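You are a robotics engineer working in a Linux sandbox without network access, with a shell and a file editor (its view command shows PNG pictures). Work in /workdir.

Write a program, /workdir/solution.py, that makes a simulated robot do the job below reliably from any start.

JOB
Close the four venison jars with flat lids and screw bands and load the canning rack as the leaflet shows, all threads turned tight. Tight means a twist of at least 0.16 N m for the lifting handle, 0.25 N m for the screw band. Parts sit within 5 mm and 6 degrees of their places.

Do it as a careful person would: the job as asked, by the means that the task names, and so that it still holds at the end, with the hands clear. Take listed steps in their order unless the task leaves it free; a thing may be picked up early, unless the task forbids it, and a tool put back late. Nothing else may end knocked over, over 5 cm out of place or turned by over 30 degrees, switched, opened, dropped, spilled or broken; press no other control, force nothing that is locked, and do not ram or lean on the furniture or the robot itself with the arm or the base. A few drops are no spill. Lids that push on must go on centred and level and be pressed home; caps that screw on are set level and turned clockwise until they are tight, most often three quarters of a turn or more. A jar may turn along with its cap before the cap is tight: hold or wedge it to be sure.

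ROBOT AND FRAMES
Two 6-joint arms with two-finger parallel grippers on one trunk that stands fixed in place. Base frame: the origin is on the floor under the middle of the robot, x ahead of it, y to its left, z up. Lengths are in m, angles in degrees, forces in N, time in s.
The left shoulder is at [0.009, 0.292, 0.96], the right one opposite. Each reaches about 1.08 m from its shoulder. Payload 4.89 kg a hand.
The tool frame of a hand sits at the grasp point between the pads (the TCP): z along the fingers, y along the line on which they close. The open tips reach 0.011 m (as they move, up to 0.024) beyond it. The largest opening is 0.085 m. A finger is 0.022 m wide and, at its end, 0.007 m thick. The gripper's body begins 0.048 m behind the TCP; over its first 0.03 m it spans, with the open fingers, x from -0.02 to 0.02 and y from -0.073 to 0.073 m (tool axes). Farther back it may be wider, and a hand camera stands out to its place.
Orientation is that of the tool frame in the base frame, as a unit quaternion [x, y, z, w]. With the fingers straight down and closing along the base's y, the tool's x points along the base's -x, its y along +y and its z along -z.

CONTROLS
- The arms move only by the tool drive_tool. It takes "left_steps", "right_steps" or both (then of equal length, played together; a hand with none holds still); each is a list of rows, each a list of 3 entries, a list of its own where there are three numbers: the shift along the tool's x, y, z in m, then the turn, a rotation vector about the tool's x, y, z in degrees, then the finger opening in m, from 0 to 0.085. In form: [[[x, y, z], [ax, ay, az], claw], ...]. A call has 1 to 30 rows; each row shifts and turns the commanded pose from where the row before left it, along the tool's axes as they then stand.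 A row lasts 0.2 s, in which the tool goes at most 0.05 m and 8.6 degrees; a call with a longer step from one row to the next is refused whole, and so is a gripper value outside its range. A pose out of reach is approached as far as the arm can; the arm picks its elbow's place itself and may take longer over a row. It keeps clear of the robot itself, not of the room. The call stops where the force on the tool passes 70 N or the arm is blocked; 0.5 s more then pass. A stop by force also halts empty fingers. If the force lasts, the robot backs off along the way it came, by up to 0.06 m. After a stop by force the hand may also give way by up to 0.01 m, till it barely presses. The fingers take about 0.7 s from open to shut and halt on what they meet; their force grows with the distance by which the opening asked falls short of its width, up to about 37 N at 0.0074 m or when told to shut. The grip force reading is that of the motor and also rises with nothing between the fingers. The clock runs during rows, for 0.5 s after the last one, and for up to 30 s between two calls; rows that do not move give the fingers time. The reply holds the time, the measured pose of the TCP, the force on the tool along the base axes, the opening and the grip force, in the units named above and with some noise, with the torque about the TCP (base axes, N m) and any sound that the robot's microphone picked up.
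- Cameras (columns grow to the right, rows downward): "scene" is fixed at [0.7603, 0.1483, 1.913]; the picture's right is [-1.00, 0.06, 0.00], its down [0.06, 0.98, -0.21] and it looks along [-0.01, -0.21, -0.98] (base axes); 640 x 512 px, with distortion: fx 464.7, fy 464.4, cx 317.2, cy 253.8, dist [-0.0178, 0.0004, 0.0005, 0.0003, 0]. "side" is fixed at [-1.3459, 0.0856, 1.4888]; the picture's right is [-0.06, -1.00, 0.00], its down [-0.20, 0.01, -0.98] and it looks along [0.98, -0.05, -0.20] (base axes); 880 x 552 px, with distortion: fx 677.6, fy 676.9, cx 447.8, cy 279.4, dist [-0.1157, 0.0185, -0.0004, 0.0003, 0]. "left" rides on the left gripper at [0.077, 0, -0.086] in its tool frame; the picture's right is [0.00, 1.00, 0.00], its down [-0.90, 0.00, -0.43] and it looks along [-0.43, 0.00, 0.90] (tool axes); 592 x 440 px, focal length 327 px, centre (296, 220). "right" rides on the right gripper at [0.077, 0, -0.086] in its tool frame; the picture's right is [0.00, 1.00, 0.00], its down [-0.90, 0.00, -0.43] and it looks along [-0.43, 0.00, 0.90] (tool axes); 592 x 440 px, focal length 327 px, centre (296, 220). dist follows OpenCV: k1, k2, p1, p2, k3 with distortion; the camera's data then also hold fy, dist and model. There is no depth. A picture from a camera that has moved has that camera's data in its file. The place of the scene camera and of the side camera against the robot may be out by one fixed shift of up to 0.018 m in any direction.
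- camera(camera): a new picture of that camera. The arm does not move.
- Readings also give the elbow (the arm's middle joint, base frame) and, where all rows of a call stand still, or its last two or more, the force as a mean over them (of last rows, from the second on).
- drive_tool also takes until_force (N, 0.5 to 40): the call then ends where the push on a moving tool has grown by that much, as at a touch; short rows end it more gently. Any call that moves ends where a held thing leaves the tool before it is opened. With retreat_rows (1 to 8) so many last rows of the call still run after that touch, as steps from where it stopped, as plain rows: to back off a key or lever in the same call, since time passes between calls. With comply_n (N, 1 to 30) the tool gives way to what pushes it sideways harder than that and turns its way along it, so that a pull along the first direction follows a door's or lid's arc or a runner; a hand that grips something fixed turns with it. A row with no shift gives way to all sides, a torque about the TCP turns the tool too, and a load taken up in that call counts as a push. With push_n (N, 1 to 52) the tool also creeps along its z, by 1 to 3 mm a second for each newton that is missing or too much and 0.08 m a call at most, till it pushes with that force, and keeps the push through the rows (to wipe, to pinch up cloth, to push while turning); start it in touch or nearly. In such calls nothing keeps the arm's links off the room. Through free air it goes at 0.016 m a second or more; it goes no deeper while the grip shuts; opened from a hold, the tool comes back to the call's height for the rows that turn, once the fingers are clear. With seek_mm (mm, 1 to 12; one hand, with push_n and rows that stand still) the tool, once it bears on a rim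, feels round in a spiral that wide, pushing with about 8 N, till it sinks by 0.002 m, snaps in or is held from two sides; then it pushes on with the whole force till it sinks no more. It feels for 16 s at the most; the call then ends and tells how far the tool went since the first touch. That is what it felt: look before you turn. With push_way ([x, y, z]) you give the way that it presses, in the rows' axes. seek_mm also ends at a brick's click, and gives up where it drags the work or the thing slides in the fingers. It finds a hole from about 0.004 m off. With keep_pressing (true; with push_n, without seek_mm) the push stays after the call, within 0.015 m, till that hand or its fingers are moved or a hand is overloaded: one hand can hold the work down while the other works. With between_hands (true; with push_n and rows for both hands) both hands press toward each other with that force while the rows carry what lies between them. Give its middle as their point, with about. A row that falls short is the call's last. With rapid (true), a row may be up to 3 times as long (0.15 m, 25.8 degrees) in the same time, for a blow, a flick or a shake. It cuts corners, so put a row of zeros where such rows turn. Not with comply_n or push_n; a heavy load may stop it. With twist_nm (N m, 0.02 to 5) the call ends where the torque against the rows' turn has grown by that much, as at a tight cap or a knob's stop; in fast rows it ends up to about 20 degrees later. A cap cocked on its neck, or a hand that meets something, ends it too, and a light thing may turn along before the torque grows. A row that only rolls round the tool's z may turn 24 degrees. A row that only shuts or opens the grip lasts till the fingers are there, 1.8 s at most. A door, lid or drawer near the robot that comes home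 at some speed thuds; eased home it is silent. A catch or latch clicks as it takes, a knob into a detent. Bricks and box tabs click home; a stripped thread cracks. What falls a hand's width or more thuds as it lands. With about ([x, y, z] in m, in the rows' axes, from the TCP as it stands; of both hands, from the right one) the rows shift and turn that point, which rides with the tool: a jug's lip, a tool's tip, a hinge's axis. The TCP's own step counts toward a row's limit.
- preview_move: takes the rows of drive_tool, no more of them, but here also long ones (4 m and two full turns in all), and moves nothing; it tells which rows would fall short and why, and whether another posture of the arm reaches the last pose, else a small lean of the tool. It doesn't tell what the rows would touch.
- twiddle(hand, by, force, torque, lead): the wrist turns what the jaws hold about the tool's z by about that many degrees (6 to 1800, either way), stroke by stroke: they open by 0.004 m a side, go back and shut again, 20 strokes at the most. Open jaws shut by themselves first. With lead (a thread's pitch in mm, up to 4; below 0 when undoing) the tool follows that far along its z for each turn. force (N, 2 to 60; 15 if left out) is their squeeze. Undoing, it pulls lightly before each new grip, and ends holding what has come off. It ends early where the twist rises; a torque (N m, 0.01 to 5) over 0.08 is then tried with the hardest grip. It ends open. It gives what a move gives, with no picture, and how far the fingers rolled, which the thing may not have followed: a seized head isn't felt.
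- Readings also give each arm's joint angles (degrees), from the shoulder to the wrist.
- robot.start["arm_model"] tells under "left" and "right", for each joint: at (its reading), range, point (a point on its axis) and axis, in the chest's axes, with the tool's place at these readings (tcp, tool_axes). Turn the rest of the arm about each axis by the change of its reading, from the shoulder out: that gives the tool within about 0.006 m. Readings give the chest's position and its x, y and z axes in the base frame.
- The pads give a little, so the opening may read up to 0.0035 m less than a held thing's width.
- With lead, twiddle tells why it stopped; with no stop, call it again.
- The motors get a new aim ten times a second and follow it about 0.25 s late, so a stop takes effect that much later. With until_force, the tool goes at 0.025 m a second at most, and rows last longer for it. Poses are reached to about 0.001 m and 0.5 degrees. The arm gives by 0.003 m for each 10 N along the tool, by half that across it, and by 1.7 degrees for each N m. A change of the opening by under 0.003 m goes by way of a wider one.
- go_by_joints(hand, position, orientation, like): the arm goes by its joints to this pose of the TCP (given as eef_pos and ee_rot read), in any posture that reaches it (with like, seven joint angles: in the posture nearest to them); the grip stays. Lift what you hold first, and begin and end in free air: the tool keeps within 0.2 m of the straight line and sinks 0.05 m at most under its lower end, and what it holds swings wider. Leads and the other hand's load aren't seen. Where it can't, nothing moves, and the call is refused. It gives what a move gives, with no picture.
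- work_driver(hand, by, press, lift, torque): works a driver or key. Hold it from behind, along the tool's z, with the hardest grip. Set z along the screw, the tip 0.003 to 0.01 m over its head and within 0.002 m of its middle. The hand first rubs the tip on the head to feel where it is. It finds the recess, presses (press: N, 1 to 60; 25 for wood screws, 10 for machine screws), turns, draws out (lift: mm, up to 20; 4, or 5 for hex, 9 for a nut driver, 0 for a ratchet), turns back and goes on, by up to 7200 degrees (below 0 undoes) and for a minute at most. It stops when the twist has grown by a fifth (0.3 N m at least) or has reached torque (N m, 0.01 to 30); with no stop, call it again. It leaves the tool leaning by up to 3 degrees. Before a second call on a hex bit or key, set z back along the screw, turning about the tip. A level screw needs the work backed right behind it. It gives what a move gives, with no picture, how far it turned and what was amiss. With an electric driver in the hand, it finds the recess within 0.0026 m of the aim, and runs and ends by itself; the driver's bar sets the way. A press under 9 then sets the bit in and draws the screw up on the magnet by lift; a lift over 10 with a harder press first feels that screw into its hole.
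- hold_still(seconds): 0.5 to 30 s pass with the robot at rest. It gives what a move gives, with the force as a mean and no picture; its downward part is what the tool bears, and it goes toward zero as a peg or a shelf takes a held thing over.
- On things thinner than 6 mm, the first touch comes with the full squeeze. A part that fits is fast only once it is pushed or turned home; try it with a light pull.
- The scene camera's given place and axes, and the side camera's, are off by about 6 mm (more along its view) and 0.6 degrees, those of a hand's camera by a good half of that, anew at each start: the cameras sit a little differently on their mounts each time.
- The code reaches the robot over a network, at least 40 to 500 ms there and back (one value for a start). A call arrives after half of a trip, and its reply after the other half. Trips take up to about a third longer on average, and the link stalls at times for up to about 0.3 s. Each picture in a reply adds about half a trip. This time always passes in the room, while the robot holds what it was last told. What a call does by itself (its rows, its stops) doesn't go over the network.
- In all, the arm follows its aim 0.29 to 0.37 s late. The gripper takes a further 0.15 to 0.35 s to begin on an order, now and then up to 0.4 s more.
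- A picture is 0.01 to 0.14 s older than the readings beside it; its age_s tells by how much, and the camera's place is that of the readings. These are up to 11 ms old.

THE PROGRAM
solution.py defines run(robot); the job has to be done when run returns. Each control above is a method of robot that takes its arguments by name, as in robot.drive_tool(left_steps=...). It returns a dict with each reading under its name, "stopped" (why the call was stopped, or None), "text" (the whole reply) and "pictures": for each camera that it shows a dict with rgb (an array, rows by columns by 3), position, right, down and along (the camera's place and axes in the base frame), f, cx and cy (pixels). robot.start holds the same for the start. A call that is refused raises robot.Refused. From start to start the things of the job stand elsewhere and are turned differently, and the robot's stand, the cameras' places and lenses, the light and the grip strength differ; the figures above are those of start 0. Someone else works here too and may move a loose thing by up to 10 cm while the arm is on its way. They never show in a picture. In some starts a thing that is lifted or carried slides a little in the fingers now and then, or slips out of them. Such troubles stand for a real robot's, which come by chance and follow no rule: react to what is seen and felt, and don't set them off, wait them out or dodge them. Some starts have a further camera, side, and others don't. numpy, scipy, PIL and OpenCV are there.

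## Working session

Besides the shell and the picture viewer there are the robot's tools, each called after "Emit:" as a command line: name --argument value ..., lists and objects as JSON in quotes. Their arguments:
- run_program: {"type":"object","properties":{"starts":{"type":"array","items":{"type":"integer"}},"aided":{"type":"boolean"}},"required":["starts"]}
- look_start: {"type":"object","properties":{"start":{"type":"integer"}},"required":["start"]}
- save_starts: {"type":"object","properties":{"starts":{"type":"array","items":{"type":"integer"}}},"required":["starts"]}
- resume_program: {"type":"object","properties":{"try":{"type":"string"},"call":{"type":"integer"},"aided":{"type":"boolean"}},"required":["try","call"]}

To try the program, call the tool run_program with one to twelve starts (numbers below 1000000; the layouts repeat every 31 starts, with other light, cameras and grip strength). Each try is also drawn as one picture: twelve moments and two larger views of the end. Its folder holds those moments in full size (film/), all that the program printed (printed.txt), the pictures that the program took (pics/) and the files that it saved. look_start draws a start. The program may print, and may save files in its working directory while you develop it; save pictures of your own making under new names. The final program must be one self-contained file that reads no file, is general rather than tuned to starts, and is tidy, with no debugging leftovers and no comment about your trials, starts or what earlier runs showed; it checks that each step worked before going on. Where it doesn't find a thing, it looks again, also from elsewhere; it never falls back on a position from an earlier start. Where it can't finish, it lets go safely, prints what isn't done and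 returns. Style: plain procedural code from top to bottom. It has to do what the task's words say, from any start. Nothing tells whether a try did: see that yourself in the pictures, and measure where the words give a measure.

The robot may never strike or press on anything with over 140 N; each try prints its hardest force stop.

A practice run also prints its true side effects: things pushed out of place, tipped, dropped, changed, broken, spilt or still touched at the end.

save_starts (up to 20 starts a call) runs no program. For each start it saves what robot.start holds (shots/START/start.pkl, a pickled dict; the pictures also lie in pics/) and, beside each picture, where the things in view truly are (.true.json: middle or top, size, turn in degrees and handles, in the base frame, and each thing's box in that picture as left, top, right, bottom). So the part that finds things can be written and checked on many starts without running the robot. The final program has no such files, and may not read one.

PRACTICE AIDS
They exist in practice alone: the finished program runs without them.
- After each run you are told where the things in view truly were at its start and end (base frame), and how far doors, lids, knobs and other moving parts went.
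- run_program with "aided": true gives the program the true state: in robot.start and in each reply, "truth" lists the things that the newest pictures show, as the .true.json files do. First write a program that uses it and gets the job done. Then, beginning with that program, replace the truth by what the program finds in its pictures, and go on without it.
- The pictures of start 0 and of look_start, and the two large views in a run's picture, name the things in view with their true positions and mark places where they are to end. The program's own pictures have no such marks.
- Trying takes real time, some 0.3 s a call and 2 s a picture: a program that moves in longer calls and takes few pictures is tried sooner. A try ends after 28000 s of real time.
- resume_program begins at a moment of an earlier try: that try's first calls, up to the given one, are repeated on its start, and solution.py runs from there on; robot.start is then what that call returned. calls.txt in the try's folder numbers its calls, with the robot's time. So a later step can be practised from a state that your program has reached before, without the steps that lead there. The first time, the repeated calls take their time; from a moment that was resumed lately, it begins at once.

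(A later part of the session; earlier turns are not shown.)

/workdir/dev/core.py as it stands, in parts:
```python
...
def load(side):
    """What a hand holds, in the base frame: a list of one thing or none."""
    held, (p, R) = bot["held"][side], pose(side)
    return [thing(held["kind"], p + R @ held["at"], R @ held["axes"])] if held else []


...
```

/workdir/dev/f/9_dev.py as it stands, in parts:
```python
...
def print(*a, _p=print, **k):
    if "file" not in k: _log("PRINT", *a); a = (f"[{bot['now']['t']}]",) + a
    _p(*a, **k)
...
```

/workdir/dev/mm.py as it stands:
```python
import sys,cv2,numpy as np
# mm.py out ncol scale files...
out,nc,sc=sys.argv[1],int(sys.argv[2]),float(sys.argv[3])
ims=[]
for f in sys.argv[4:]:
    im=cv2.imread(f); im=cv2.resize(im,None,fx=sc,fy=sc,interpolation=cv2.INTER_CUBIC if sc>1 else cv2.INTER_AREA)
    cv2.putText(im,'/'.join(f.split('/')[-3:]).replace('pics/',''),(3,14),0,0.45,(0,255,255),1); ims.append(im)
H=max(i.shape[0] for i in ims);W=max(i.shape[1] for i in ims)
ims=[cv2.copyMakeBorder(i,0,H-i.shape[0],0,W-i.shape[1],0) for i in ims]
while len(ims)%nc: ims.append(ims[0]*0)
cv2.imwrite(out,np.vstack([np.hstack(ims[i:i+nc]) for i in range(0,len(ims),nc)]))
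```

Emit:
run_program --starts '[100,101,102,103,104,105,106,107,108,109,110,111]'

```text
start 100: the program ran to its end; ended at 1750 s after 763 calls; force stops 0; side effects: none; picture: runs/039_start100/film.png
truly, at the start (base frame, m): canning rack middle [0.643, 0.047, 0.938], turned -41.0 degrees; venison jar middle [0.47, 0.126, 0.96], turned 108.0 degrees; flat lid middle [0.955, -0.047, 0.932], turned -54.0 degrees; venison jar middle [0.581, 0.218, 0.96], turned 29.0 degrees; flat lid middle [1.005, -0.117, 0.932], turned -54.0 degrees; venison jar middle [0.483, 0.271, 0.96], turned 81.0 degrees; flat lid middle [0.884, -0.099, 0.932], turned -54.0 degrees; venison jar middle [0.626, 0.365, 0.96], turned -172.0 degrees; flat lid middle [0.934, -0.169, 0.932], turned -54.0 degrees; lifting handle middle [0.716, 0.206, 0.923], turned 43.0 degrees; screw band middle [0.703, -0.123, 0.922], turned -36.0 degrees; screw band middle [0.742, -0.223, 0.922], turned -84.0 degrees; screw band middle [0.86, -0.25, 0.922], turned 152.0 degrees; screw band middle [0.802, -0.024, 0.922], turned -47.0 degrees; steel mixing bowl middle [0.863, 0.297, 0.976], turned -45.0 degrees
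truly, at the end (base frame, m): canning rack middle [0.643, 0.047, 0.938], turned -42.0 degrees; venison jar middle [0.648, -0.016, 0.966], turned 80.0 degrees; flat lid middle [0.647, -0.015, 1.011], turned -101.0 degrees; venison jar middle [0.71, 0.053, 0.966], turned -8.0 degrees; flat lid middle [0.58, 0.044, 1.011], turned -95.0 degrees; venison jar middle [0.64, 0.114, 0.966], turned 35.0 degrees; flat lid middle [0.71, 0.053, 1.011], turned -94.0 degrees; venison jar middle [0.581, 0.044, 0.966], turned 129.0 degrees; flat lid middle [0.64, 0.114, 1.011], turned -93.0 degrees; lifting handle middle [0.643, 0.047, 1.009], turned -127.0 degrees; screw band middle [0.71, 0.053, 1.008], turned 156.0 degrees; screw band middle [0.64, 0.114, 1.008], turned 152.0 degrees; screw band middle [0.581, 0.044, 1.008], turned 23.0 degrees; screw band middle [0.648, -0.016, 1.008], turned 167.0 degrees; kitchen scale tare button middle [0.452, 0.699, 0.933], slid to -0.0 (shut 0.0, open 0.002)
truly, parts that move: kitchen scale tare button slides from 0 (shut) to 2 (open) mm: -0 at the start, -0 to -0 on the way, -0 at the end
Done.

start 101: the program ran to its end; ended at 1475 s after 684 calls; force stops 0; side effects: none; picture: runs/039_start101/film.png
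truly, at the start (base frame, m): canning rack middle [0.577, 0.055, 0.938], turned -41.0 degrees; venison jar middle [0.425, 0.146, 0.96], turned -134.0 degrees; flat lid middle [0.865, -0.064, 0.932], turned -53.0 degrees; venison jar middle [0.491, 0.203, 0.96], turned 25.0 degrees; flat lid middle [0.917, -0.133, 0.932], turned -53.0 degrees; venison jar middle [0.414, 0.266, 0.96], turned 88.0 degrees; flat lid middle [0.795, -0.118, 0.932], turned -53.0 degrees; venison jar middle [0.517, 0.345, 0.96], turned -161.0 degrees; flat lid middle [0.847, -0.186, 0.932], turned -53.0 degrees; lifting handle middle [0.645, 0.206, 0.923], turned 43.0 degrees; screw band middle [0.637, -0.144, 0.922], turned -54.0 degrees; screw band middle [0.709, -0.196, 0.922], turned -44.0 degrees; screw band middle [0.796, -0.267, 0.922], turned -47.0 degrees; screw band middle [0.738, -0.025, 0.922], turned -65.0 degrees; steel mixing bowl middle [0.792, 0.297, 0.976], turned -45.0 degrees
truly, at the end (base frame, m): canning rack middle [0.578, 0.055, 0.938], turned -41.0 degrees; venison jar middle [0.583, -0.009, 0.966], turned -164.0 degrees; flat lid middle [0.583, -0.008, 1.011], turned -96.0 degrees; venison jar middle [0.644, 0.061, 0.966], turned -20.0 degrees; flat lid middle [0.514, 0.051, 1.011], turned -80.0 degrees; venison jar middle [0.573, 0.122, 0.966], turned 52.0 degrees; flat lid middle [0.644, 0.061, 1.011], turned -93.0 degrees; venison jar middle [0.515, 0.051, 0.966], turned 143.0 degrees; flat lid middle [0.573, 0.123, 1.011], turned -76.0 degrees; lifting handle middle [0.578, 0.055, 1.009], turned -126.0 degrees; screw band middle [0.644, 0.061, 1.008], turned 171.0 degrees; screw band middle [0.573, 0.122, 1.008], turned -174.0 degrees; screw band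 middle [0.515, 0.051, 1.008], turned -171.0 degrees; screw band middle [0.583, -0.009, 1.008], turned 156.0 degrees; measuring jug middle [0.665, 0.622, 0.986], turned 115.0 degrees
Done.

start 102: the program ran to its end; ended at 1714 s after 836 calls; force stops 0; side effects: none; picture: runs/039_start102/film.png
truly, at the start (base frame, m): canning rack middle [0.622, 0.098, 0.938], turned -45.0 degrees; venison jar middle [0.474, 0.164, 0.96], turned -46.0 degrees; flat lid middle [0.898, -0.039, 0.932], turned -46.0 degrees; venison jar middle [0.535, 0.245, 0.96], turned 27.0 degrees; flat lid middle [0.958, -0.1, 0.932], turned -46.0 degrees; venison jar middle [0.477, 0.364, 0.96], turned 95.0 degrees; flat lid middle [0.835, -0.1, 0.932], turned -46.0 degrees; venison jar middle [0.391, 0.249, 0.96], turned -74.0 degrees; flat lid middle [0.895, -0.162, 0.932], turned -46.0 degrees; lifting handle middle [0.681, 0.242, 0.923], turned 43.0 degrees; screw band middle [0.674, -0.092, 0.922], turned -37.0 degrees; screw band middle [0.726, -0.167, 0.922], turned -39.0 degrees; screw band middle [0.798, -0.228, 0.922], turned 99.0 degrees; screw band middle [0.783, -0.003, 0.922], turned -72.0 degrees; steel mixing bowl middle [0.827, 0.332, 0.976], turned -45.0 degrees
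truly, at the end (base frame, m): canning rack middle [0.622, 0.098, 0.938], turned -45.0 degrees; venison jar middle [0.687, 0.099, 0.966], turned -103.0 degrees; flat lid middle [0.622, 0.033, 1.011], turned -91.0 degrees; venison jar middle [0.622, 0.033, 0.966], turned -20.0 degrees; flat lid middle [0.558, 0.101, 1.011], turned -75.0 degrees; venison jar middle [0.558, 0.101, 0.966], turned 31.0 degrees; flat lid middle [0.687, 0.099, 1.011], turned -86.0 degrees; venison jar middle [0.623, 0.165, 0.966], turned -119.0 degrees; flat lid middle [0.623, 0.165, 1.011], turned -79.0 degrees; lifting handle middle [0.622, 0.098, 1.009], turned -137.0 degrees; screw band middle [0.687, 0.099, 1.008], turned -176.0 degrees; screw band middle [0.623, 0.165, 1.008], turned -168.0 degrees; screw band middle [0.558, 0.101, 1.008], turned -22.0 degrees; screw band middle [0.622, 0.033, 1.008], turned 144.0 degrees
While fitting the handle: the handle does not go onto the stud.
Done.

start 103: the program ran to its end; ended at 1518 s after 707 calls; force stops 0; side effects: none; picture: runs/039_start103/film.png
truly, at the start (base frame, m): canning rack middle [0.633, 0.107, 0.938], turned -44.0 degrees; venison jar middle [0.473, 0.245, 0.96], turned -36.0 degrees; flat lid middle [0.927, -0.008, 0.932], turned -48.0 degrees; venison jar middle [0.606, 0.331, 0.96], turned 44.0 degrees; flat lid middle [0.985, -0.072, 0.932], turned -48.0 degrees; venison jar middle [0.436, 0.37, 0.96], turned -161.0 degrees; flat lid middle [0.862, -0.067, 0.932], turned -48.0 degrees; venison jar middle [0.675, 0.454, 0.96], turned 167.0 degrees; flat lid middle [0.92, -0.131, 0.932], turned -48.0 degrees; lifting handle middle [0.715, 0.25, 0.923], turned 44.0 degrees;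 screw band middle [0.695, -0.075, 0.922], turned -50.0 degrees; screw band middle [0.759, -0.148, 0.922], turned -29.0 degrees; screw band middle [0.852, -0.21, 0.922], turned 178.0 degrees; screw band middle [0.818, 0.031, 0.922], turned -52.0 degrees; steel mixing bowl middle [0.863, 0.368, 0.976], turned -45.0 degrees
truly, at the end (base frame, m): canning rack middle [0.634, 0.107, 0.938], turned -44.0 degrees; venison jar middle [0.7, 0.109, 0.966], turned -84.0 degrees; flat lid middle [0.636, 0.043, 1.011], turned -94.0 degrees; venison jar middle [0.636, 0.043, 0.966], turned -17.0 degrees; flat lid middle [0.571, 0.108, 1.011], turned -85.0 degrees; venison jar middle [0.635, 0.173, 0.966], turned 138.0 degrees; flat lid middle [0.699, 0.109, 1.011], turned -94.0 degrees; venison jar middle [0.57, 0.108, 0.966], turned 103.0 degrees; flat lid middle [0.635, 0.173, 1.011], turned -82.0 degrees; lifting handle middle [0.634, 0.107, 1.009], turned -135.0 degrees; screw band middle [0.7, 0.109, 1.008], turned 159.0 degrees; screw band middle [0.635, 0.173, 1.008], turned -161.0 degrees; screw band middle [0.57, 0.108, 1.008], turned 64.0 degrees; screw band middle [0.636, 0.043, 1.008], turned 163.0 degrees
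While loading a jar: the jar is no longer where it was.
Done.

start 104: the program ran to its end; ended at 1538 s after 711 calls; force stops 0; side effects: none; picture: runs/039_start104/film.png
truly, at the start (base frame, m): canning rack middle [0.644, 0.052, 0.938], turned -38.0 degrees; venison jar middle [0.46, 0.111, 0.96], turned -52.0 degrees; flat lid middle [0.938, -0.057, 0.932], turned -49.0 degrees; venison jar middle [0.554, 0.202, 0.96], turned 22.0 degrees; flat lid middle [0.994, -0.122, 0.932], turned -49.0 degrees; venison jar middle [0.478, 0.271, 0.96], turned 100.0 degrees; flat lid middle [0.871, -0.115, 0.932], turned -49.0 degrees; venison jar middle [0.639, 0.371, 0.96], turned -178.0 degrees; flat lid middle [0.927, -0.18, 0.932], turned -49.0 degrees; lifting handle middle [0.716, 0.206, 0.923], turned 43.0 degrees; screw band middle [0.734, -0.124, 0.922], turned -47.0 degrees; screw band middle [0.783, -0.188, 0.922], turned -47.0 degrees; screw band middle [0.847, -0.268, 0.922], turned -67.0 degrees; screw band middle [0.818, -0.033, 0.922], turned -48.0 degrees; steel mixing bowl middle [0.863, 0.297, 0.976], turned -45.0 degrees
truly, at the end (base frame, m): canning rack middle [0.644, 0.052, 0.938], turned -39.0 degrees; venison jar middle [0.654, -0.012, 0.966], turned -75.0 degrees; flat lid middle [0.654, -0.011, 1.011], turned -96.0 degrees; venison jar middle [0.711, 0.06, 0.966], turned -11.0 degrees; flat lid middle [0.581, 0.046, 1.011], turned -89.0 degrees; venison jar middle [0.637, 0.119, 0.966], turned 57.0 degrees; flat lid middle [0.711, 0.06, 1.011], turned -90.0 degrees; venison jar middle [0.582, 0.046, 0.966], turned 130.0 degrees; flat lid middle [0.637, 0.119, 1.011], turned -86.0 degrees; lifting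 handle middle [0.644, 0.052, 1.009], turned -129.0 degrees; screw band middle [0.711, 0.06, 1.008], turned -171.0 degrees; screw band middle [0.637, 0.119, 1.008], turned 180.0 degrees; screw band middle [0.582, 0.046, 1.008], turned 168.0 degrees; screw band middle [0.654, -0.012, 1.008], turned 168.0 degrees
Done.

start 105: the program ran to its end; ended at 1568 s after 702 calls; force stops 0; side effects: none; picture: runs/039_start105/film.png
truly, at the start (base frame, m): canning rack middle [0.657, -0.008, 0.938], turned -45.0 degrees; venison jar middle [0.455, 0.061, 0.96], turned -39.0 degrees; flat lid middle [0.971, -0.095, 0.932], turned -54.0 degrees; venison jar middle [0.57, 0.144, 0.96], turned 27.0 degrees; flat lid middle [1.021, -0.165, 0.932], turned -54.0 degrees; venison jar middle [0.483, 0.194, 0.96], turned 113.0 degrees; flat lid middle [0.899, -0.146, 0.932], turned -54.0 degrees; venison jar middle [0.671, 0.308, 0.96], turned 136.0 degrees; flat lid middle [0.95, -0.216, 0.932], turned -54.0 degrees; lifting handle middle [0.716, 0.136, 0.923], turned 43.0 degrees; screw band middle [0.721, -0.194, 0.922], turned -50.0 degrees; screw band middle [0.817, -0.223, 0.922], turned -30.0 degrees; screw band middle [0.86, -0.318, 0.922], turned 0.0 degrees; screw band middle [0.796, -0.106, 0.922], turned -46.0 degrees
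truly, at the end (base frame, m): canning rack middle [0.657, -0.007, 0.938], turned -45.0 degrees; venison jar middle [0.659, -0.072, 0.966], turned -44.0 degrees; flat lid middle [0.659, -0.071, 1.011], turned -104.0 degrees; venison jar middle [0.724, -0.006, 0.966], turned -11.0 degrees; flat lid middle [0.594, -0.007, 1.011], turned -97.0 degrees; venison jar middle [0.658, 0.06, 0.966], turned 69.0 degrees; flat lid middle [0.724, -0.006, 1.011], turned -101.0 degrees; venison jar middle [0.595, -0.007, 0.966], turned 83.0 degrees; flat lid middle [0.658, 0.06, 1.011], turned -97.0 degrees; lifting handle middle [0.657, -0.007, 1.009], turned -129.0 degrees; screw band middle [0.724, -0.006, 1.008], turned -177.0 degrees; screw band middle [0.658, 0.06, 1.008], turned -168.0 degrees; screw band middle [0.595, -0.007, 1.008], turned -122.0 degrees; screw band middle [0.659, -0.072, 1.008], turned 169.0 degrees
While loading a jar: the jar is no longer where it was.
Done.

start 106: the program ran to its end; ended at 1613 s after 694 calls; force stops 0; side effects: none; picture: runs/039_start106/film.png
truly, at the start (base frame, m): canning rack middle [0.646, 0.06, 0.938], turned -41.0 degrees; venison jar middle [0.459, 0.119, 0.96], turned -71.0 degrees; flat lid middle [0.914, -0.069, 0.932], turned -37.0 degrees; venison jar middle [0.562, 0.21, 0.96], turned 20.0 degrees; flat lid middle [0.983, -0.12, 0.932], turned -37.0 degrees; venison jar middle [0.49, 0.277, 0.96], turned 103.0 degrees; flat lid middle [0.861, -0.14, 0.932], turned -37.0 degrees; venison jar middle [0.66, 0.36, 0.96], turned 153.0 degrees; flat lid middle [0.93, -0.191, 0.932], turned -37.0 degrees; lifting handle middle [0.716, 0.206, 0.923], turned 43.0 degrees; screw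 band middle [0.711, -0.151, 0.922], turned -44.0 degrees; screw band middle [0.796, -0.204, 0.922], turned -43.0 degrees; screw band middle [0.845, -0.283, 0.922], turned -41.0 degrees; screw band middle [0.859, 0.019, 0.922], turned -60.0 degrees; steel mixing bowl middle [0.863, 0.297, 0.976], turned -45.0 degrees
truly, at the end (base frame, m): canning rack middle [0.646, 0.06, 0.938], turned -41.0 degrees; venison jar middle [0.652, -0.004, 0.966], turned -97.0 degrees; flat lid middle [0.652, -0.003, 1.011], turned -81.0 degrees; venison jar middle [0.712, 0.064, 0.966], turned -19.0 degrees; flat lid middle [0.583, 0.057, 1.011], turned -75.0 degrees; venison jar middle [0.643, 0.126, 0.966], turned 57.0 degrees; flat lid middle [0.711, 0.065, 1.011], turned -79.0 degrees; venison jar middle [0.583, 0.057, 0.966], turned 102.0 degrees; flat lid middle [0.643, 0.126, 1.011], turned -74.0 degrees; lifting handle middle [0.646, 0.06, 1.009], turned -127.0 degrees; screw band middle [0.712, 0.064, 1.008], turned 179.0 degrees; screw band middle [0.643, 0.126, 1.008], turned -175.0 degrees; screw band middle [0.583, 0.057, 1.008], turned -162.0 degrees; screw band middle [0.652, -0.004, 1.008], turned 156.0 degrees; kitchen scale tare button middle [0.452, 0.699, 0.933], slid to -0.0 (shut 0.0, open 0.002)
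truly, parts that move: kitchen scale tare button slides from 0 (shut) to 2 (open) mm: -0 at the start, -0 to -0 on the way, -0 at the end
Done.

start 107: the program ran to its end; ended at 1544 s after 727 calls; force stops 0; side effects: none; picture: runs/039_start107/film.png
truly, at the start (base frame, m): canning rack middle [0.609, 0.156, 0.938], turned -46.0 degrees; venison jar middle [0.429, 0.255, 0.96], turned -52.0 degrees; flat lid middle [0.865, 0.052, 0.932], turned -34.0 degrees; venison jar middle [0.545, 0.323, 0.96], turned -2.0 degrees; flat lid middle [0.936, 0.004, 0.932], turned -34.0 degrees; venison jar middle [0.435, 0.402, 0.96], turned 121.0 degrees; flat lid middle [0.816, -0.02, 0.932], turned -34.0 degrees; venison jar middle [0.559, 0.484, 0.96], turned 159.0 degrees; flat lid middle [0.887, -0.069, 0.932], turned -34.0 degrees; lifting handle middle [0.681, 0.312, 0.923], turned 43.0 degrees; screw band middle [0.657, -0.028, 0.922], turned -44.0 degrees; screw band middle [0.742, -0.097, 0.922], turned 115.0 degrees; screw band middle [0.816, -0.165, 0.922], turned -32.0 degrees; screw band middle [0.738, 0.059, 0.922], turned -45.0 degrees; steel mixing bowl middle [0.827, 0.403, 0.976], turned -45.0 degrees
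truly, at the end (base frame, m): canning rack middle [0.609, 0.156, 0.938], turned -46.0 degrees; venison jar middle [0.609, 0.093, 0.966], turned -103.0 degrees; flat lid middle [0.609, 0.094, 1.011], turned -82.0 degrees; venison jar middle [0.673, 0.155, 0.966], turned -63.0 degrees; flat lid middle [0.547, 0.159, 1.011], turned -75.0 degrees; venison jar middle [0.612, 0.222, 0.966], turned 46.0 degrees; flat lid middle [0.673, 0.156, 1.011], turned -74.0 degrees; venison jar middle [0.546, 0.158, 0.966], turned 98.0 degrees; flat lid middle [0.612, 0.222, 1.011], turned -75.0 degrees; lifting handle middle [0.609, 0.156, 1.009], turned -137.0 degrees; screw band middle [0.609, 0.093, 1.008], turned 176.0 degrees; screw band middle [0.612, 0.222, 1.008], turned -18.0 degrees; screw band middle [0.546, 0.158, 1.008], turned -156.0 degrees; screw band middle [0.673, 0.155, 1.008], turned -163.0 degrees
truly, parts that move: kitchen scale tare button slides from 0 (shut) to 2 (open) mm: -0 at the start, -0 to -0 on the way, -0 at the end
While loading a jar: the jar is no longer where it was.
Done.

start 108: the program ran to its end; ended at 1486 s after 683 calls; force stops 0; side effects: none; picture: runs/039_start108/film.png
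truly, at the start (base frame, m): canning rack middle [0.612, 0.017, 0.938], turned -48.0 degrees; venison jar middle [0.432, 0.102, 0.96], turned -44.0 degrees; flat lid middle [0.891, -0.061, 0.932], turned -42.0 degrees; venison jar middle [0.524, 0.176, 0.96], turned -3.0 degrees; flat lid middle [0.955, -0.118, 0.932], turned -42.0 degrees; venison jar middle [0.434, 0.236, 0.96], turned 41.0 degrees; flat lid middle [0.833, -0.127, 0.932], turned -42.0 degrees; venison jar middle [0.473, 0.327, 0.96], turned 175.0 degrees; flat lid middle [0.897, -0.184, 0.932], turned -42.0 degrees; lifting handle middle [0.681, 0.171, 0.923], turned 43.0 degrees; screw band middle [0.687, -0.158, 0.922], turned -38.0 degrees; screw band middle [0.73, -0.242, 0.922], turned -39.0 degrees; screw band middle [0.838, -0.281, 0.922], turned 158.0 degrees; screw band middle [0.738, -0.082, 0.922], turned -45.0 degrees; steel mixing bowl middle [0.827, 0.262, 0.976], turned -45.0 degrees
truly, at the end (base frame, m): canning rack middle [0.612, 0.017, 0.938], turned -48.0 degrees; venison jar middle [0.611, -0.047, 0.966], turned -73.0 degrees; flat lid middle [0.611, -0.047, 1.011], turned -88.0 degrees; venison jar middle [0.679, 0.014, 0.966], turned -45.0 degrees; flat lid middle [0.549, 0.021, 1.011], turned -85.0 degrees; venison jar middle [0.618, 0.082, 0.966], turned -32.0 degrees; flat lid middle [0.679, 0.015, 1.011], turned -85.0 degrees; venison jar middle [0.549, 0.021, 0.966], turned 115.0 degrees; flat lid middle [0.617, 0.082, 1.011], turned -78.0 degrees; lifting handle middle [0.612, 0.017, 1.009], turned -132.0 degrees; screw band middle [0.611, -0.047, 1.008], turned -174.0 degrees; screw band middle [0.618, 0.082, 1.008], turned -165.0 degrees; screw band middle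 [0.549, 0.021, 1.008], turned 30.0 degrees; screw band middle [0.679, 0.014, 1.008], turned -175.0 degrees; measuring jug middle [0.7, 0.587, 0.986], turned 115.0 degrees
Done.

start 109: the program ran to its end; ended at 1528 s after 744 calls; force stops 0; side effects: none; picture: runs/039_start109/film.png
truly, at the start (base frame, m): canning rack middle [0.64, 0.056, 0.938], turned -42.0 degrees; venison jar middle [0.463, 0.111, 0.96], turned -52.0 degrees; flat lid middle [0.925, -0.053, 0.932], turned -52.0 degrees; venison jar middle [0.542, 0.189, 0.96], turned 29.0 degrees; flat lid middle [0.977, -0.121, 0.932], turned -52.0 degrees; venison jar middle [0.482, 0.272, 0.96], turned 99.0 degrees; flat lid middle [0.855, -0.107, 0.932], turned -52.0 degrees; venison jar middle [0.634, 0.388, 0.96], turned 139.0 degrees; flat lid middle [0.908, -0.175, 0.932], turned -52.0 degrees; lifting handle middle [0.716, 0.206, 0.923], turned 43.0 degrees; screw band middle [0.697, -0.118, 0.922], turned -59.0 degrees; screw band middle [0.766, -0.211, 0.922], turned -60.0 degrees; screw band middle [0.841, -0.262, 0.922], turned -52.0 degrees; screw band middle [0.787, -0.024, 0.922], turned -36.0 degrees; steel mixing bowl middle [0.863, 0.297, 0.976], turned -45.0 degrees
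truly, at the end (base frame, m): canning rack middle [0.64, 0.056, 0.938], turned -43.0 degrees; venison jar middle [0.645, -0.008, 0.966], turned -77.0 degrees; flat lid middle [0.645, -0.007, 1.011], turned -98.0 degrees; venison jar middle [0.706, 0.059, 0.966], turned -10.0 degrees; flat lid middle [0.578, 0.054, 1.011], turned -89.0 degrees; venison jar middle [0.639, 0.122, 0.966], turned 52.0 degrees; flat lid middle [0.706, 0.059, 1.011], turned -95.0 degrees; venison jar middle [0.577, 0.054, 0.966], turned 84.0 degrees; flat lid middle [0.639, 0.122, 1.011], turned -91.0 degrees; lifting handle middle [0.64, 0.056, 1.009], turned -127.0 degrees; screw band middle [0.706, 0.059, 1.008], turned 167.0 degrees; screw band middle [0.639, 0.122, 1.008], turned 169.0 degrees; screw band middle [0.577, 0.054, 1.008], turned -177.0 degrees; screw band middle [0.645, -0.008, 1.008], turned -180.0 degrees; kitchen scale tare button middle [0.452, 0.699, 0.933], slid to -0.0 (shut 0.0, open 0.002)
truly, parts that move: kitchen scale tare button slides from 0 (shut) to 2 (open) mm: -0 at the start, -0 to -0 on the way, -0 at the end
While screwing a band on: the band is no longer where it was.
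Done.

start 110: the program ran to its end; ended at 1399 s after 694 calls; force stops 0; side effects: none; picture: runs/039_start110/film.png
truly, at the start (base frame, m): canning rack middle [0.616, -0.046, 0.938], turned -48.0 degrees; venison jar middle [0.42, 0.009, 0.96], turned -26.0 degrees; flat lid middle [0.886, -0.172, 0.932], turned -38.0 degrees; venison jar middle [0.498, 0.071, 0.96], turned 19.0 degrees; flat lid middle [0.954, -0.225, 0.932], turned -38.0 degrees; venison jar middle [0.455, 0.173, 0.96], turned 95.0 degrees; flat lid middle [0.832, -0.242, 0.932], turned -38.0 degrees; venison jar middle [0.651, 0.289, 0.96], turned 178.0 degrees; flat lid middle [0.9, -0.295, 0.932], turned -38.0 degrees; lifting handle middle [0.681, 0.101, 0.923], turned 43.0 degrees; screw band middle [0.666, -0.247, 0.922], turned -57.0 degrees; screw band middle [0.739, -0.311, 0.922], turned -43.0 degrees; screw band middle [0.821, -0.372, 0.922], turned -73.0 degrees; screw band middle [0.754, -0.148, 0.922], turned -38.0 degrees; steel mixing bowl middle [0.827, 0.191, 0.976], turned -45.0 degrees; measuring jug middle [0.7, 0.516, 0.986], turned 115.0 degrees
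truly, at the end (base frame, m): canning rack middle [0.617, -0.046, 0.938], turned -48.0 degrees; venison jar middle [0.615, -0.11, 0.966], turned -44.0 degrees; flat lid middle [0.615, -0.11, 1.011], turned -84.0 degrees; venison jar middle [0.683, -0.049, 0.966], turned 68.0 degrees; flat lid middle [0.553, -0.041, 1.011], turned -77.0 degrees; venison jar middle [0.622, 0.02, 0.966], turned 54.0 degrees; flat lid middle [0.683, -0.049, 1.011], turned -69.0 degrees; venison jar middle [0.553, -0.04, 0.966], turned 124.0 degrees; flat lid middle [0.622, 0.021, 1.011], turned -75.0 degrees; lifting handle middle [0.617, -0.046, 1.009], turned -137.0 degrees; screw band middle [0.615, -0.11, 1.008], turned 167.0 degrees; screw band middle [0.622, 0.02, 1.008], turned -172.0 degrees; screw band middle [0.553, -0.04, 1.008], turned 161.0 degrees; screw band middle [0.683, -0.049, 1.008], turned -174.0 degrees; kitchen scale tare button middle [0.416, 0.593, 0.933], slid to -0.0 (shut 0.0, open 0.002); kitchen scale middle [0.438, 0.693, 0.923], turned -45.0 degrees
truly, parts that move: kitchen scale tare button slides from 0 (shut) to 2 (open) mm: -0 at the start, -0 to -0 on the way, -0 at the end
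Done.

start 111: the program ran to its end; ended at 1417 s after 696 calls; force stops 0; side effects: none; picture: runs/039_start111/film.png
truly, at the start (base frame, m): canning rack middle [0.622, -0.043, 0.938], turned -45.0 degrees; venison jar middle [0.42, -0.012, 0.96], turned -44.0 degrees; flat lid middle [0.876, -0.152, 0.932], turned -40.0 degrees; venison jar middle [0.462, 0.105, 0.96], turned 37.0 degrees; flat lid middle [0.942, -0.207, 0.932], turned -40.0 degrees; venison jar middle [0.413, 0.199, 0.96], turned 129.0 degrees; flat lid middle [0.819, -0.219, 0.932], turned -40.0 degrees; venison jar middle [0.532, 0.253, 0.96], turned 144.0 degrees; flat lid middle [0.885, -0.274, 0.932], turned -40.0 degrees; lifting handle middle [0.681, 0.1, 0.923], turned 43.0 degrees; screw band middle [0.69, -0.236, 0.922], turned 54.0 degrees; screw band middle [0.748, -0.301, 0.922], turned -47.0 degrees; screw band middle [0.828, -0.371, 0.922], turned -24.0 degrees; screw band middle [0.737, -0.152, 0.922], turned -39.0 degrees; steel mixing bowl middle [0.827, 0.191, 0.976], turned -45.0 degrees; measuring jug middle [0.7, 0.516, 0.986], turned 115.0 degrees
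truly, at the end (base frame, m): canning rack middle [0.622, -0.043, 0.938], turned -45.0 degrees; venison jar middle [0.689, -0.043, 0.966], turned -61.0 degrees; flat lid middle [0.624, -0.106, 1.011], turned -87.0 degrees; venison jar middle [0.624, -0.107, 0.966], turned 11.0 degrees; flat lid middle [0.559, -0.042, 1.011], turned -76.0 degrees; venison jar middle [0.622, 0.024, 0.966], turned 92.0 degrees; flat lid middle [0.689, -0.043, 1.011], turned -84.0 degrees; venison jar middle [0.559, -0.043, 0.966], turned 101.0 degrees; flat lid middle [0.622, 0.024, 1.011], turned -79.0 degrees; lifting handle middle [0.622, -0.043, 1.009], turned -134.0 degrees; screw band middle [0.624, -0.107, 1.008], turned -82.0 degrees; screw band middle [0.622, 0.024, 1.008], turned -178.0 degrees; screw band middle [0.559, -0.043, 1.008], turned -148.0 degrees; screw band middle [0.689, -0.043, 1.008], turned 177.0 degrees; kitchen scale tare button middle [0.416, 0.593, 0.933], slid to -0.0 (shut 0.0, open 0.002); kitchen scale middle [0.438, 0.693, 0.923], turned -45.0 degrees
truly, parts that move: kitchen scale tare button slides from 0 (shut) to 2 (open) mm: -0 at the start, -0 to -0 on the way, -0 at the end
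Done.
```

```bash
cd /workdir; cmp solution.py dev/final_039.py && echo same; ls runs/039_start102 runs/039_start102/film; ls runs/039_start102/pics | wc -l; ls runs/039_start102/pics | grep png | tail -40 | tr '\n' ' '; tail -5 runs/039_start102/calls.txt | cut -c1-300; cat dev/g/tw.py; cat dev/g/x_tight.py
```

```text
same
runs/039_start102:
calls.txt
film
film.png
pics
printed.txt
solution.py

runs/039_start102/film:
00_0s.png
01_30s.png
02_58s.png
03_171s.png
04_321s.png
05_441s.png
06_550s.png
07_753s.png
08_1032s.png
09_1342s.png
10_1492s.png
11_1714s.png
252
496_right.png 504_right.png 509_right.png 517_right.png 539_right.png 568_right.png 594_right.png 621_right.png 653_left.png 656_left.png 667_left.png 673_left.png 676_left.png 681_left.png 689_left.png 696_left.png 702_left.png 708_left.png 712_left.png 716_left.png 723_left.png 730_left.png 737_left.png 742_left.png 749_left.png 755_left.png 761_left.png 765_left.png 769_left.png 774_left.png 778_left.png 794_left.png 796_left.png 798_left.png 801_left.png 812_left.png 819_left.png 822_left.png 828_left.png 831_left.png 832 1705.5 s drive_tool
833 1706.9 s drive_tool
834 1711.9 s drive_tool
835 1713.2 s drive_tool
836 1714.4 s drive_tool
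import sys,re,glob
for r in sys.argv[1:]:
  for d in sorted(glob.glob(f'/workdir/runs/{r}*')):
    L=open(d+'/log.txt').read().split('\n'); print('==',d.split('/')[-1]); out=''
    for l in L:
        if 'STEP' in l:
            if out: print(out)
            out=''
        m=re.search(r"#\d+ (\w+)<(\w+) \w+ \{.*?\} (\[.*?\]) F (\[.*?\]) M (\[.*?\]) w \S+ ?(.*)",l)
        if not m: continue
        f,g,p,F,M,s=m.groups(); p,F,M=eval(p),eval(F),eval(M)
        if g in('screw_band','tighten_band','screw_handle') and f in('roll','touch'):
            if not out: out=g[:9]
            out+= f" |{p[2]:.4f}" if f=='touch' else f" >{p[2]:.4f} F{F[2]:.0f} M{M[2]:.2f}{'*' if s else ''}"
    if out: print(out)
def experiment(robot):
    side="right"
    def rel(at):
        T=robot.camera(camera="right")["truth"]
        g=lambda n:min((t for t in T if t["name"].endswith(n)),key=lambda t:apart(np.array(t["centre"]),at))
        return f'rel {wrap(g("band")["yaw"]-g("jar")["yaw"]):.0f} jar {g("jar")["yaw"]:.0f}'
    for hole,(step,extra) in enumerate(((1,0),(4,0),(1,0.0035),(4,0.0035))):
        bot["claw"][side]=OPEN
        band = thing("band", above(seat("band", hole)["at"], 0.094))
        band = spot_again(peer(side, band["at"], 0.2), band, 0.008)
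        ahead = arm_heading(side, band["at"])
        yaw = ahead + 90 + wrap(rack_yaw() - ahead, 90)
        print("hole",hole,step,extra,rel(band["at"]))
        for tw,way in ((0.3,1),(0.35,1),(0.4,1),(0.46,1),(0.52,1),(0.6,-1)):
            travel(side, above(band["at"], 0.125), attitude(yaw + 6*way))
            settle(side, above(band["at"], 0.12), attitude(yaw + 6*way))
            touch(side, -0.075 * UP, 6, 0.004)
            drive(side, [row(side)] * 10, push_n=52, keep_pressing=True)
            m0=twist(side); y0=azimuth(pose(side)[1][:,0])
            if extra:
                drive(side,[row(side,(0,0,extra/3))]*3)
                f=bot["now"]["right_wrist_force"][2]
                s=roll(side, 12*way, step, twist_nm=tw)
            else:
                f=bot["now"]["right_wrist_force"][2]
                s=roll(side, 12*way, step, push_n=52, keep_pressing=True, twist_nm=tw)
            msg=f" tw {tw*way} f0 {f} m0 {m0} -> F {bot['now']['right_wrist_force']} M {twist(side)} turned {wrap(y0-azimuth(pose(side)[1][:,0])):.1f} {(s or '')[:60]}"
            move(side, pose(side)[0] + 0.006 * UP)
            move(side, above(band["at"], 0.125), attitude(yaw))
            print(msg, rel(band["at"]))
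        rise(side)
```

View /workdir/runs/039_start102/film.png

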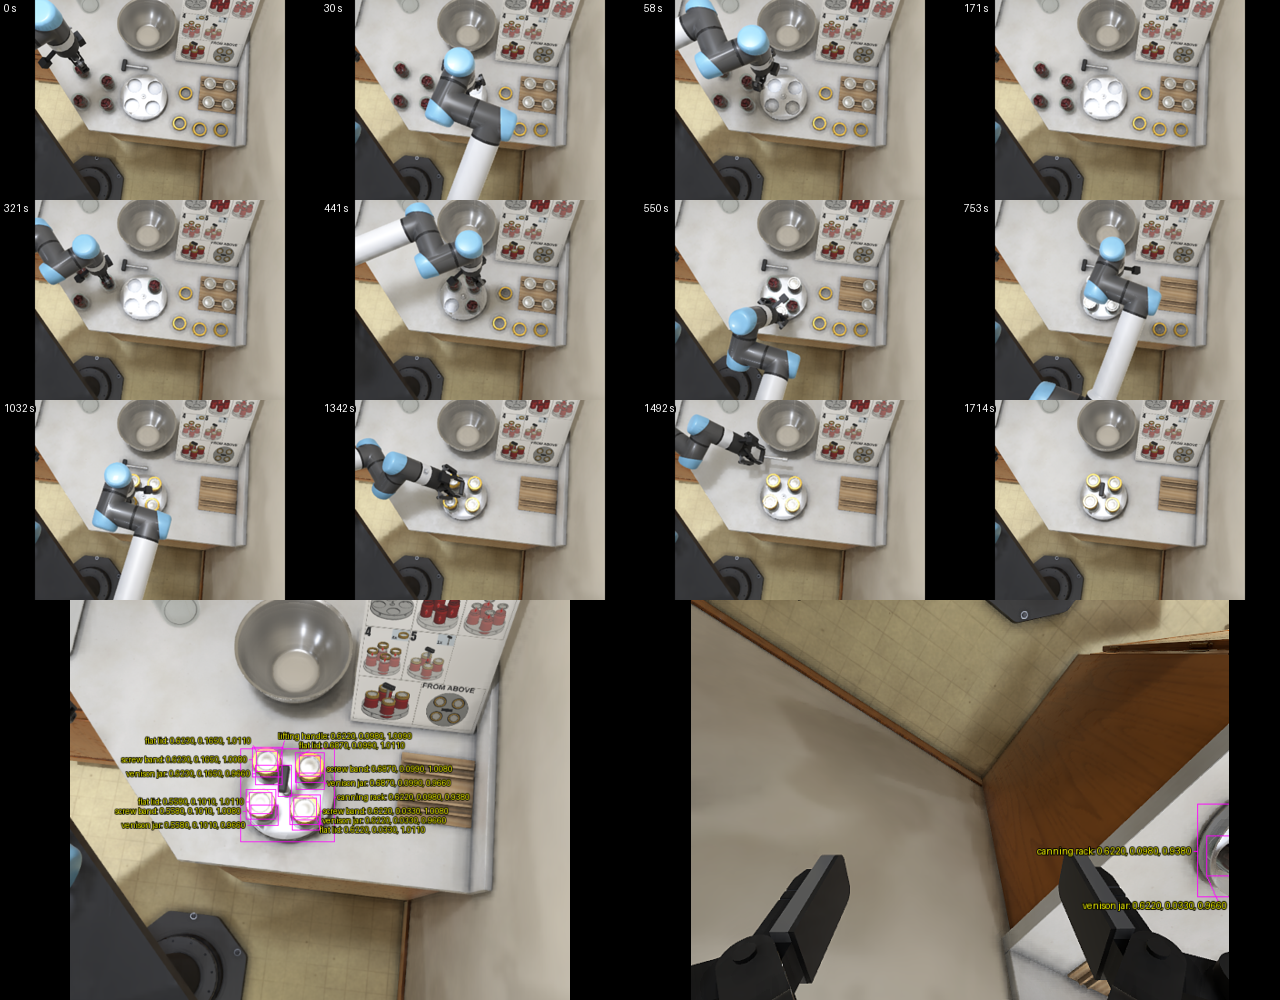

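```bash
cd /workdir; P=runs/039_start102/pics; python dev/mm.py dev/a.png 4 0.8 $P/{653,656,667,673,676,681,708,778,794,798,801,812,819,822,828,831}_left.png; cat $P/676_left.json | head -30; python - <<'E'
import json,glob,numpy as np
np.set_printoptions(precision=4,suppress=True)
for f in sorted(glob.glob('/workdir/runs/039_start102/pics/*_left.json')):
    n=int(f.split('/')[-1][:3])
    if n>650:
        j=json.load(open(f)); print(n,np.array(j['position']),np.array(j['along']),np.array(j['right']))
E
```

```text
{"position": [0.5319, 0.1933, 1.1083], "right": [0.7245, 0.6893, -0.0029], "down": [0.2303, -0.2381, 0.9435], "along": [0.6497, -0.6843, -0.3313], "f": 326.8, "cx": 296.0, "cy": 220.0, "age_s": 0.046}653 [0.5939 0.0981 1.218 ] [ 0.4293  0.0022 -0.9032] [0.0072 1.     0.0058]
656 [0.6027 0.3265 1.0986] [ 0.2318 -0.2478 -0.9407] [-0.7353 -0.6778 -0.0026]
667 [0.6346 0.2895 1.0521] [ 0.2301 -0.2427 -0.9424] [-0.7336 -0.6795 -0.0042]
673 [0.5359 0.393  1.1656] [ 0.6547 -0.6767 -0.3371] [ 0.7182  0.6959 -0.0022]
676 [0.5319 0.1933 1.1083] [ 0.6497 -0.6843 -0.3313] [ 0.7245  0.6893 -0.0029]
681 [0.5308 0.1933 1.0911] [ 0.6577 -0.6801 -0.3242] [ 0.7184  0.6956 -0.0019]
689 [0.5311 0.193  1.0918] [ 0.6567 -0.6791 -0.328 ] [0.7197 0.6943 0.0033]
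696 [0.5311 0.1948 1.0937] [ 0.6514 -0.6803 -0.336 ] [0.7241 0.6896 0.0074]
702 [0.5288 0.1941 1.0927] [ 0.6541 -0.6793 -0.3328] [ 0.7197  0.6944 -0.0029]
708 [0.529  0.1944 1.0921] [ 0.65   -0.6863 -0.3263] [ 0.7256  0.6881 -0.002 ]
712 [0.5292 0.1931 1.093 ] [ 0.6548 -0.6779 -0.334 ] [ 0.7191  0.6949 -0.0008]
716 [0.5322 0.1916 1.0921] [ 0.651  -0.6853 -0.3264] [0.7252 0.6886 0.0002]
723 [0.5331 0.1943 1.0923] [ 0.655  -0.6808 -0.3278] [ 0.7204  0.6935 -0.0006]
730 [0.5323 0.1956 1.0931] [ 0.6553 -0.6791 -0.3307] [0.7207 0.6932 0.0047]
737 [0.5302 0.1962 1.0905] [ 0.6551 -0.683  -0.3232] [ 0.7208  0.6931 -0.0037]
742 [0.5327 0.1967 1.0932] [ 0.6488 -0.6843 -0.3328] [0.7267 0.6869 0.0041]
749 [0.5282 0.1971 1.0917] [ 0.6563 -0.6804 -0.3262] [0.7207 0.6932 0.0045]
755 [0.5263 0.1942 1.0922] [ 0.6561 -0.6798 -0.3277] [0.7207 0.6932 0.0048]
761 [0.5282 0.1942 1.0921] [ 0.6537 -0.682  -0.3282] [ 0.7208  0.6931 -0.0045]
765 [0.5284 0.1926 1.0928] [ 0.6558 -0.679  -0.3298] [0.7203 0.6936 0.004 ]
769 [0.5279 0.1909 1.0918] [ 0.6553 -0.6795 -0.3298] [0.7209 0.6931 0.0042]
774 [0.5303 0.1908 1.0928] [ 0.6554 -0.6791 -0.3308] [0.7205 0.6935 0.004 ]
778 [0.5312 0.1911 1.0926] [ 0.6554 -0.6791 -0.3306] [0.7206 0.6934 0.004 ]
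794 [0.6751 0.2901 1.2532] [-0.0008  0.0051 -1.    ] [-0.5131 -0.8584 -0.004 ]
796 [0.6537 0.2184 1.2517] [-0.0058 -0.0002 -1.    ] [-0.613  -0.7901  0.0037]
798 [0.5951 0.1004 1.2185] [ 0.4329 -0.012  -0.9014] [ 0.0234  0.9997 -0.0022]
801 [0.6044 0.3238 1.1016] [ 0.2292 -0.2415 -0.943 ] [-0.7282 -0.6854 -0.0014]
812 [0.6408 0.2887 1.0526] [ 0.2202 -0.2456 -0.944 ] [-0.7282 -0.6853  0.0084]
819 [0.5402 0.391  1.1644] [ 0.6586 -0.6767 -0.329 ] [0.7166 0.6974 0.    ]
822 [0.53   0.1942 1.1071] [ 0.6474 -0.6872 -0.3296] [ 0.7265  0.6871 -0.0056]
828 [0.5059 0.2204 1.1124] [ 0.6538 -0.6812 -0.3296] [ 0.7209  0.693  -0.0024]
831 [0.5795 0.0347 1.2082] [ 0.2353  0.3598 -0.9029] [-0.8397  0.5431 -0.0024]
```

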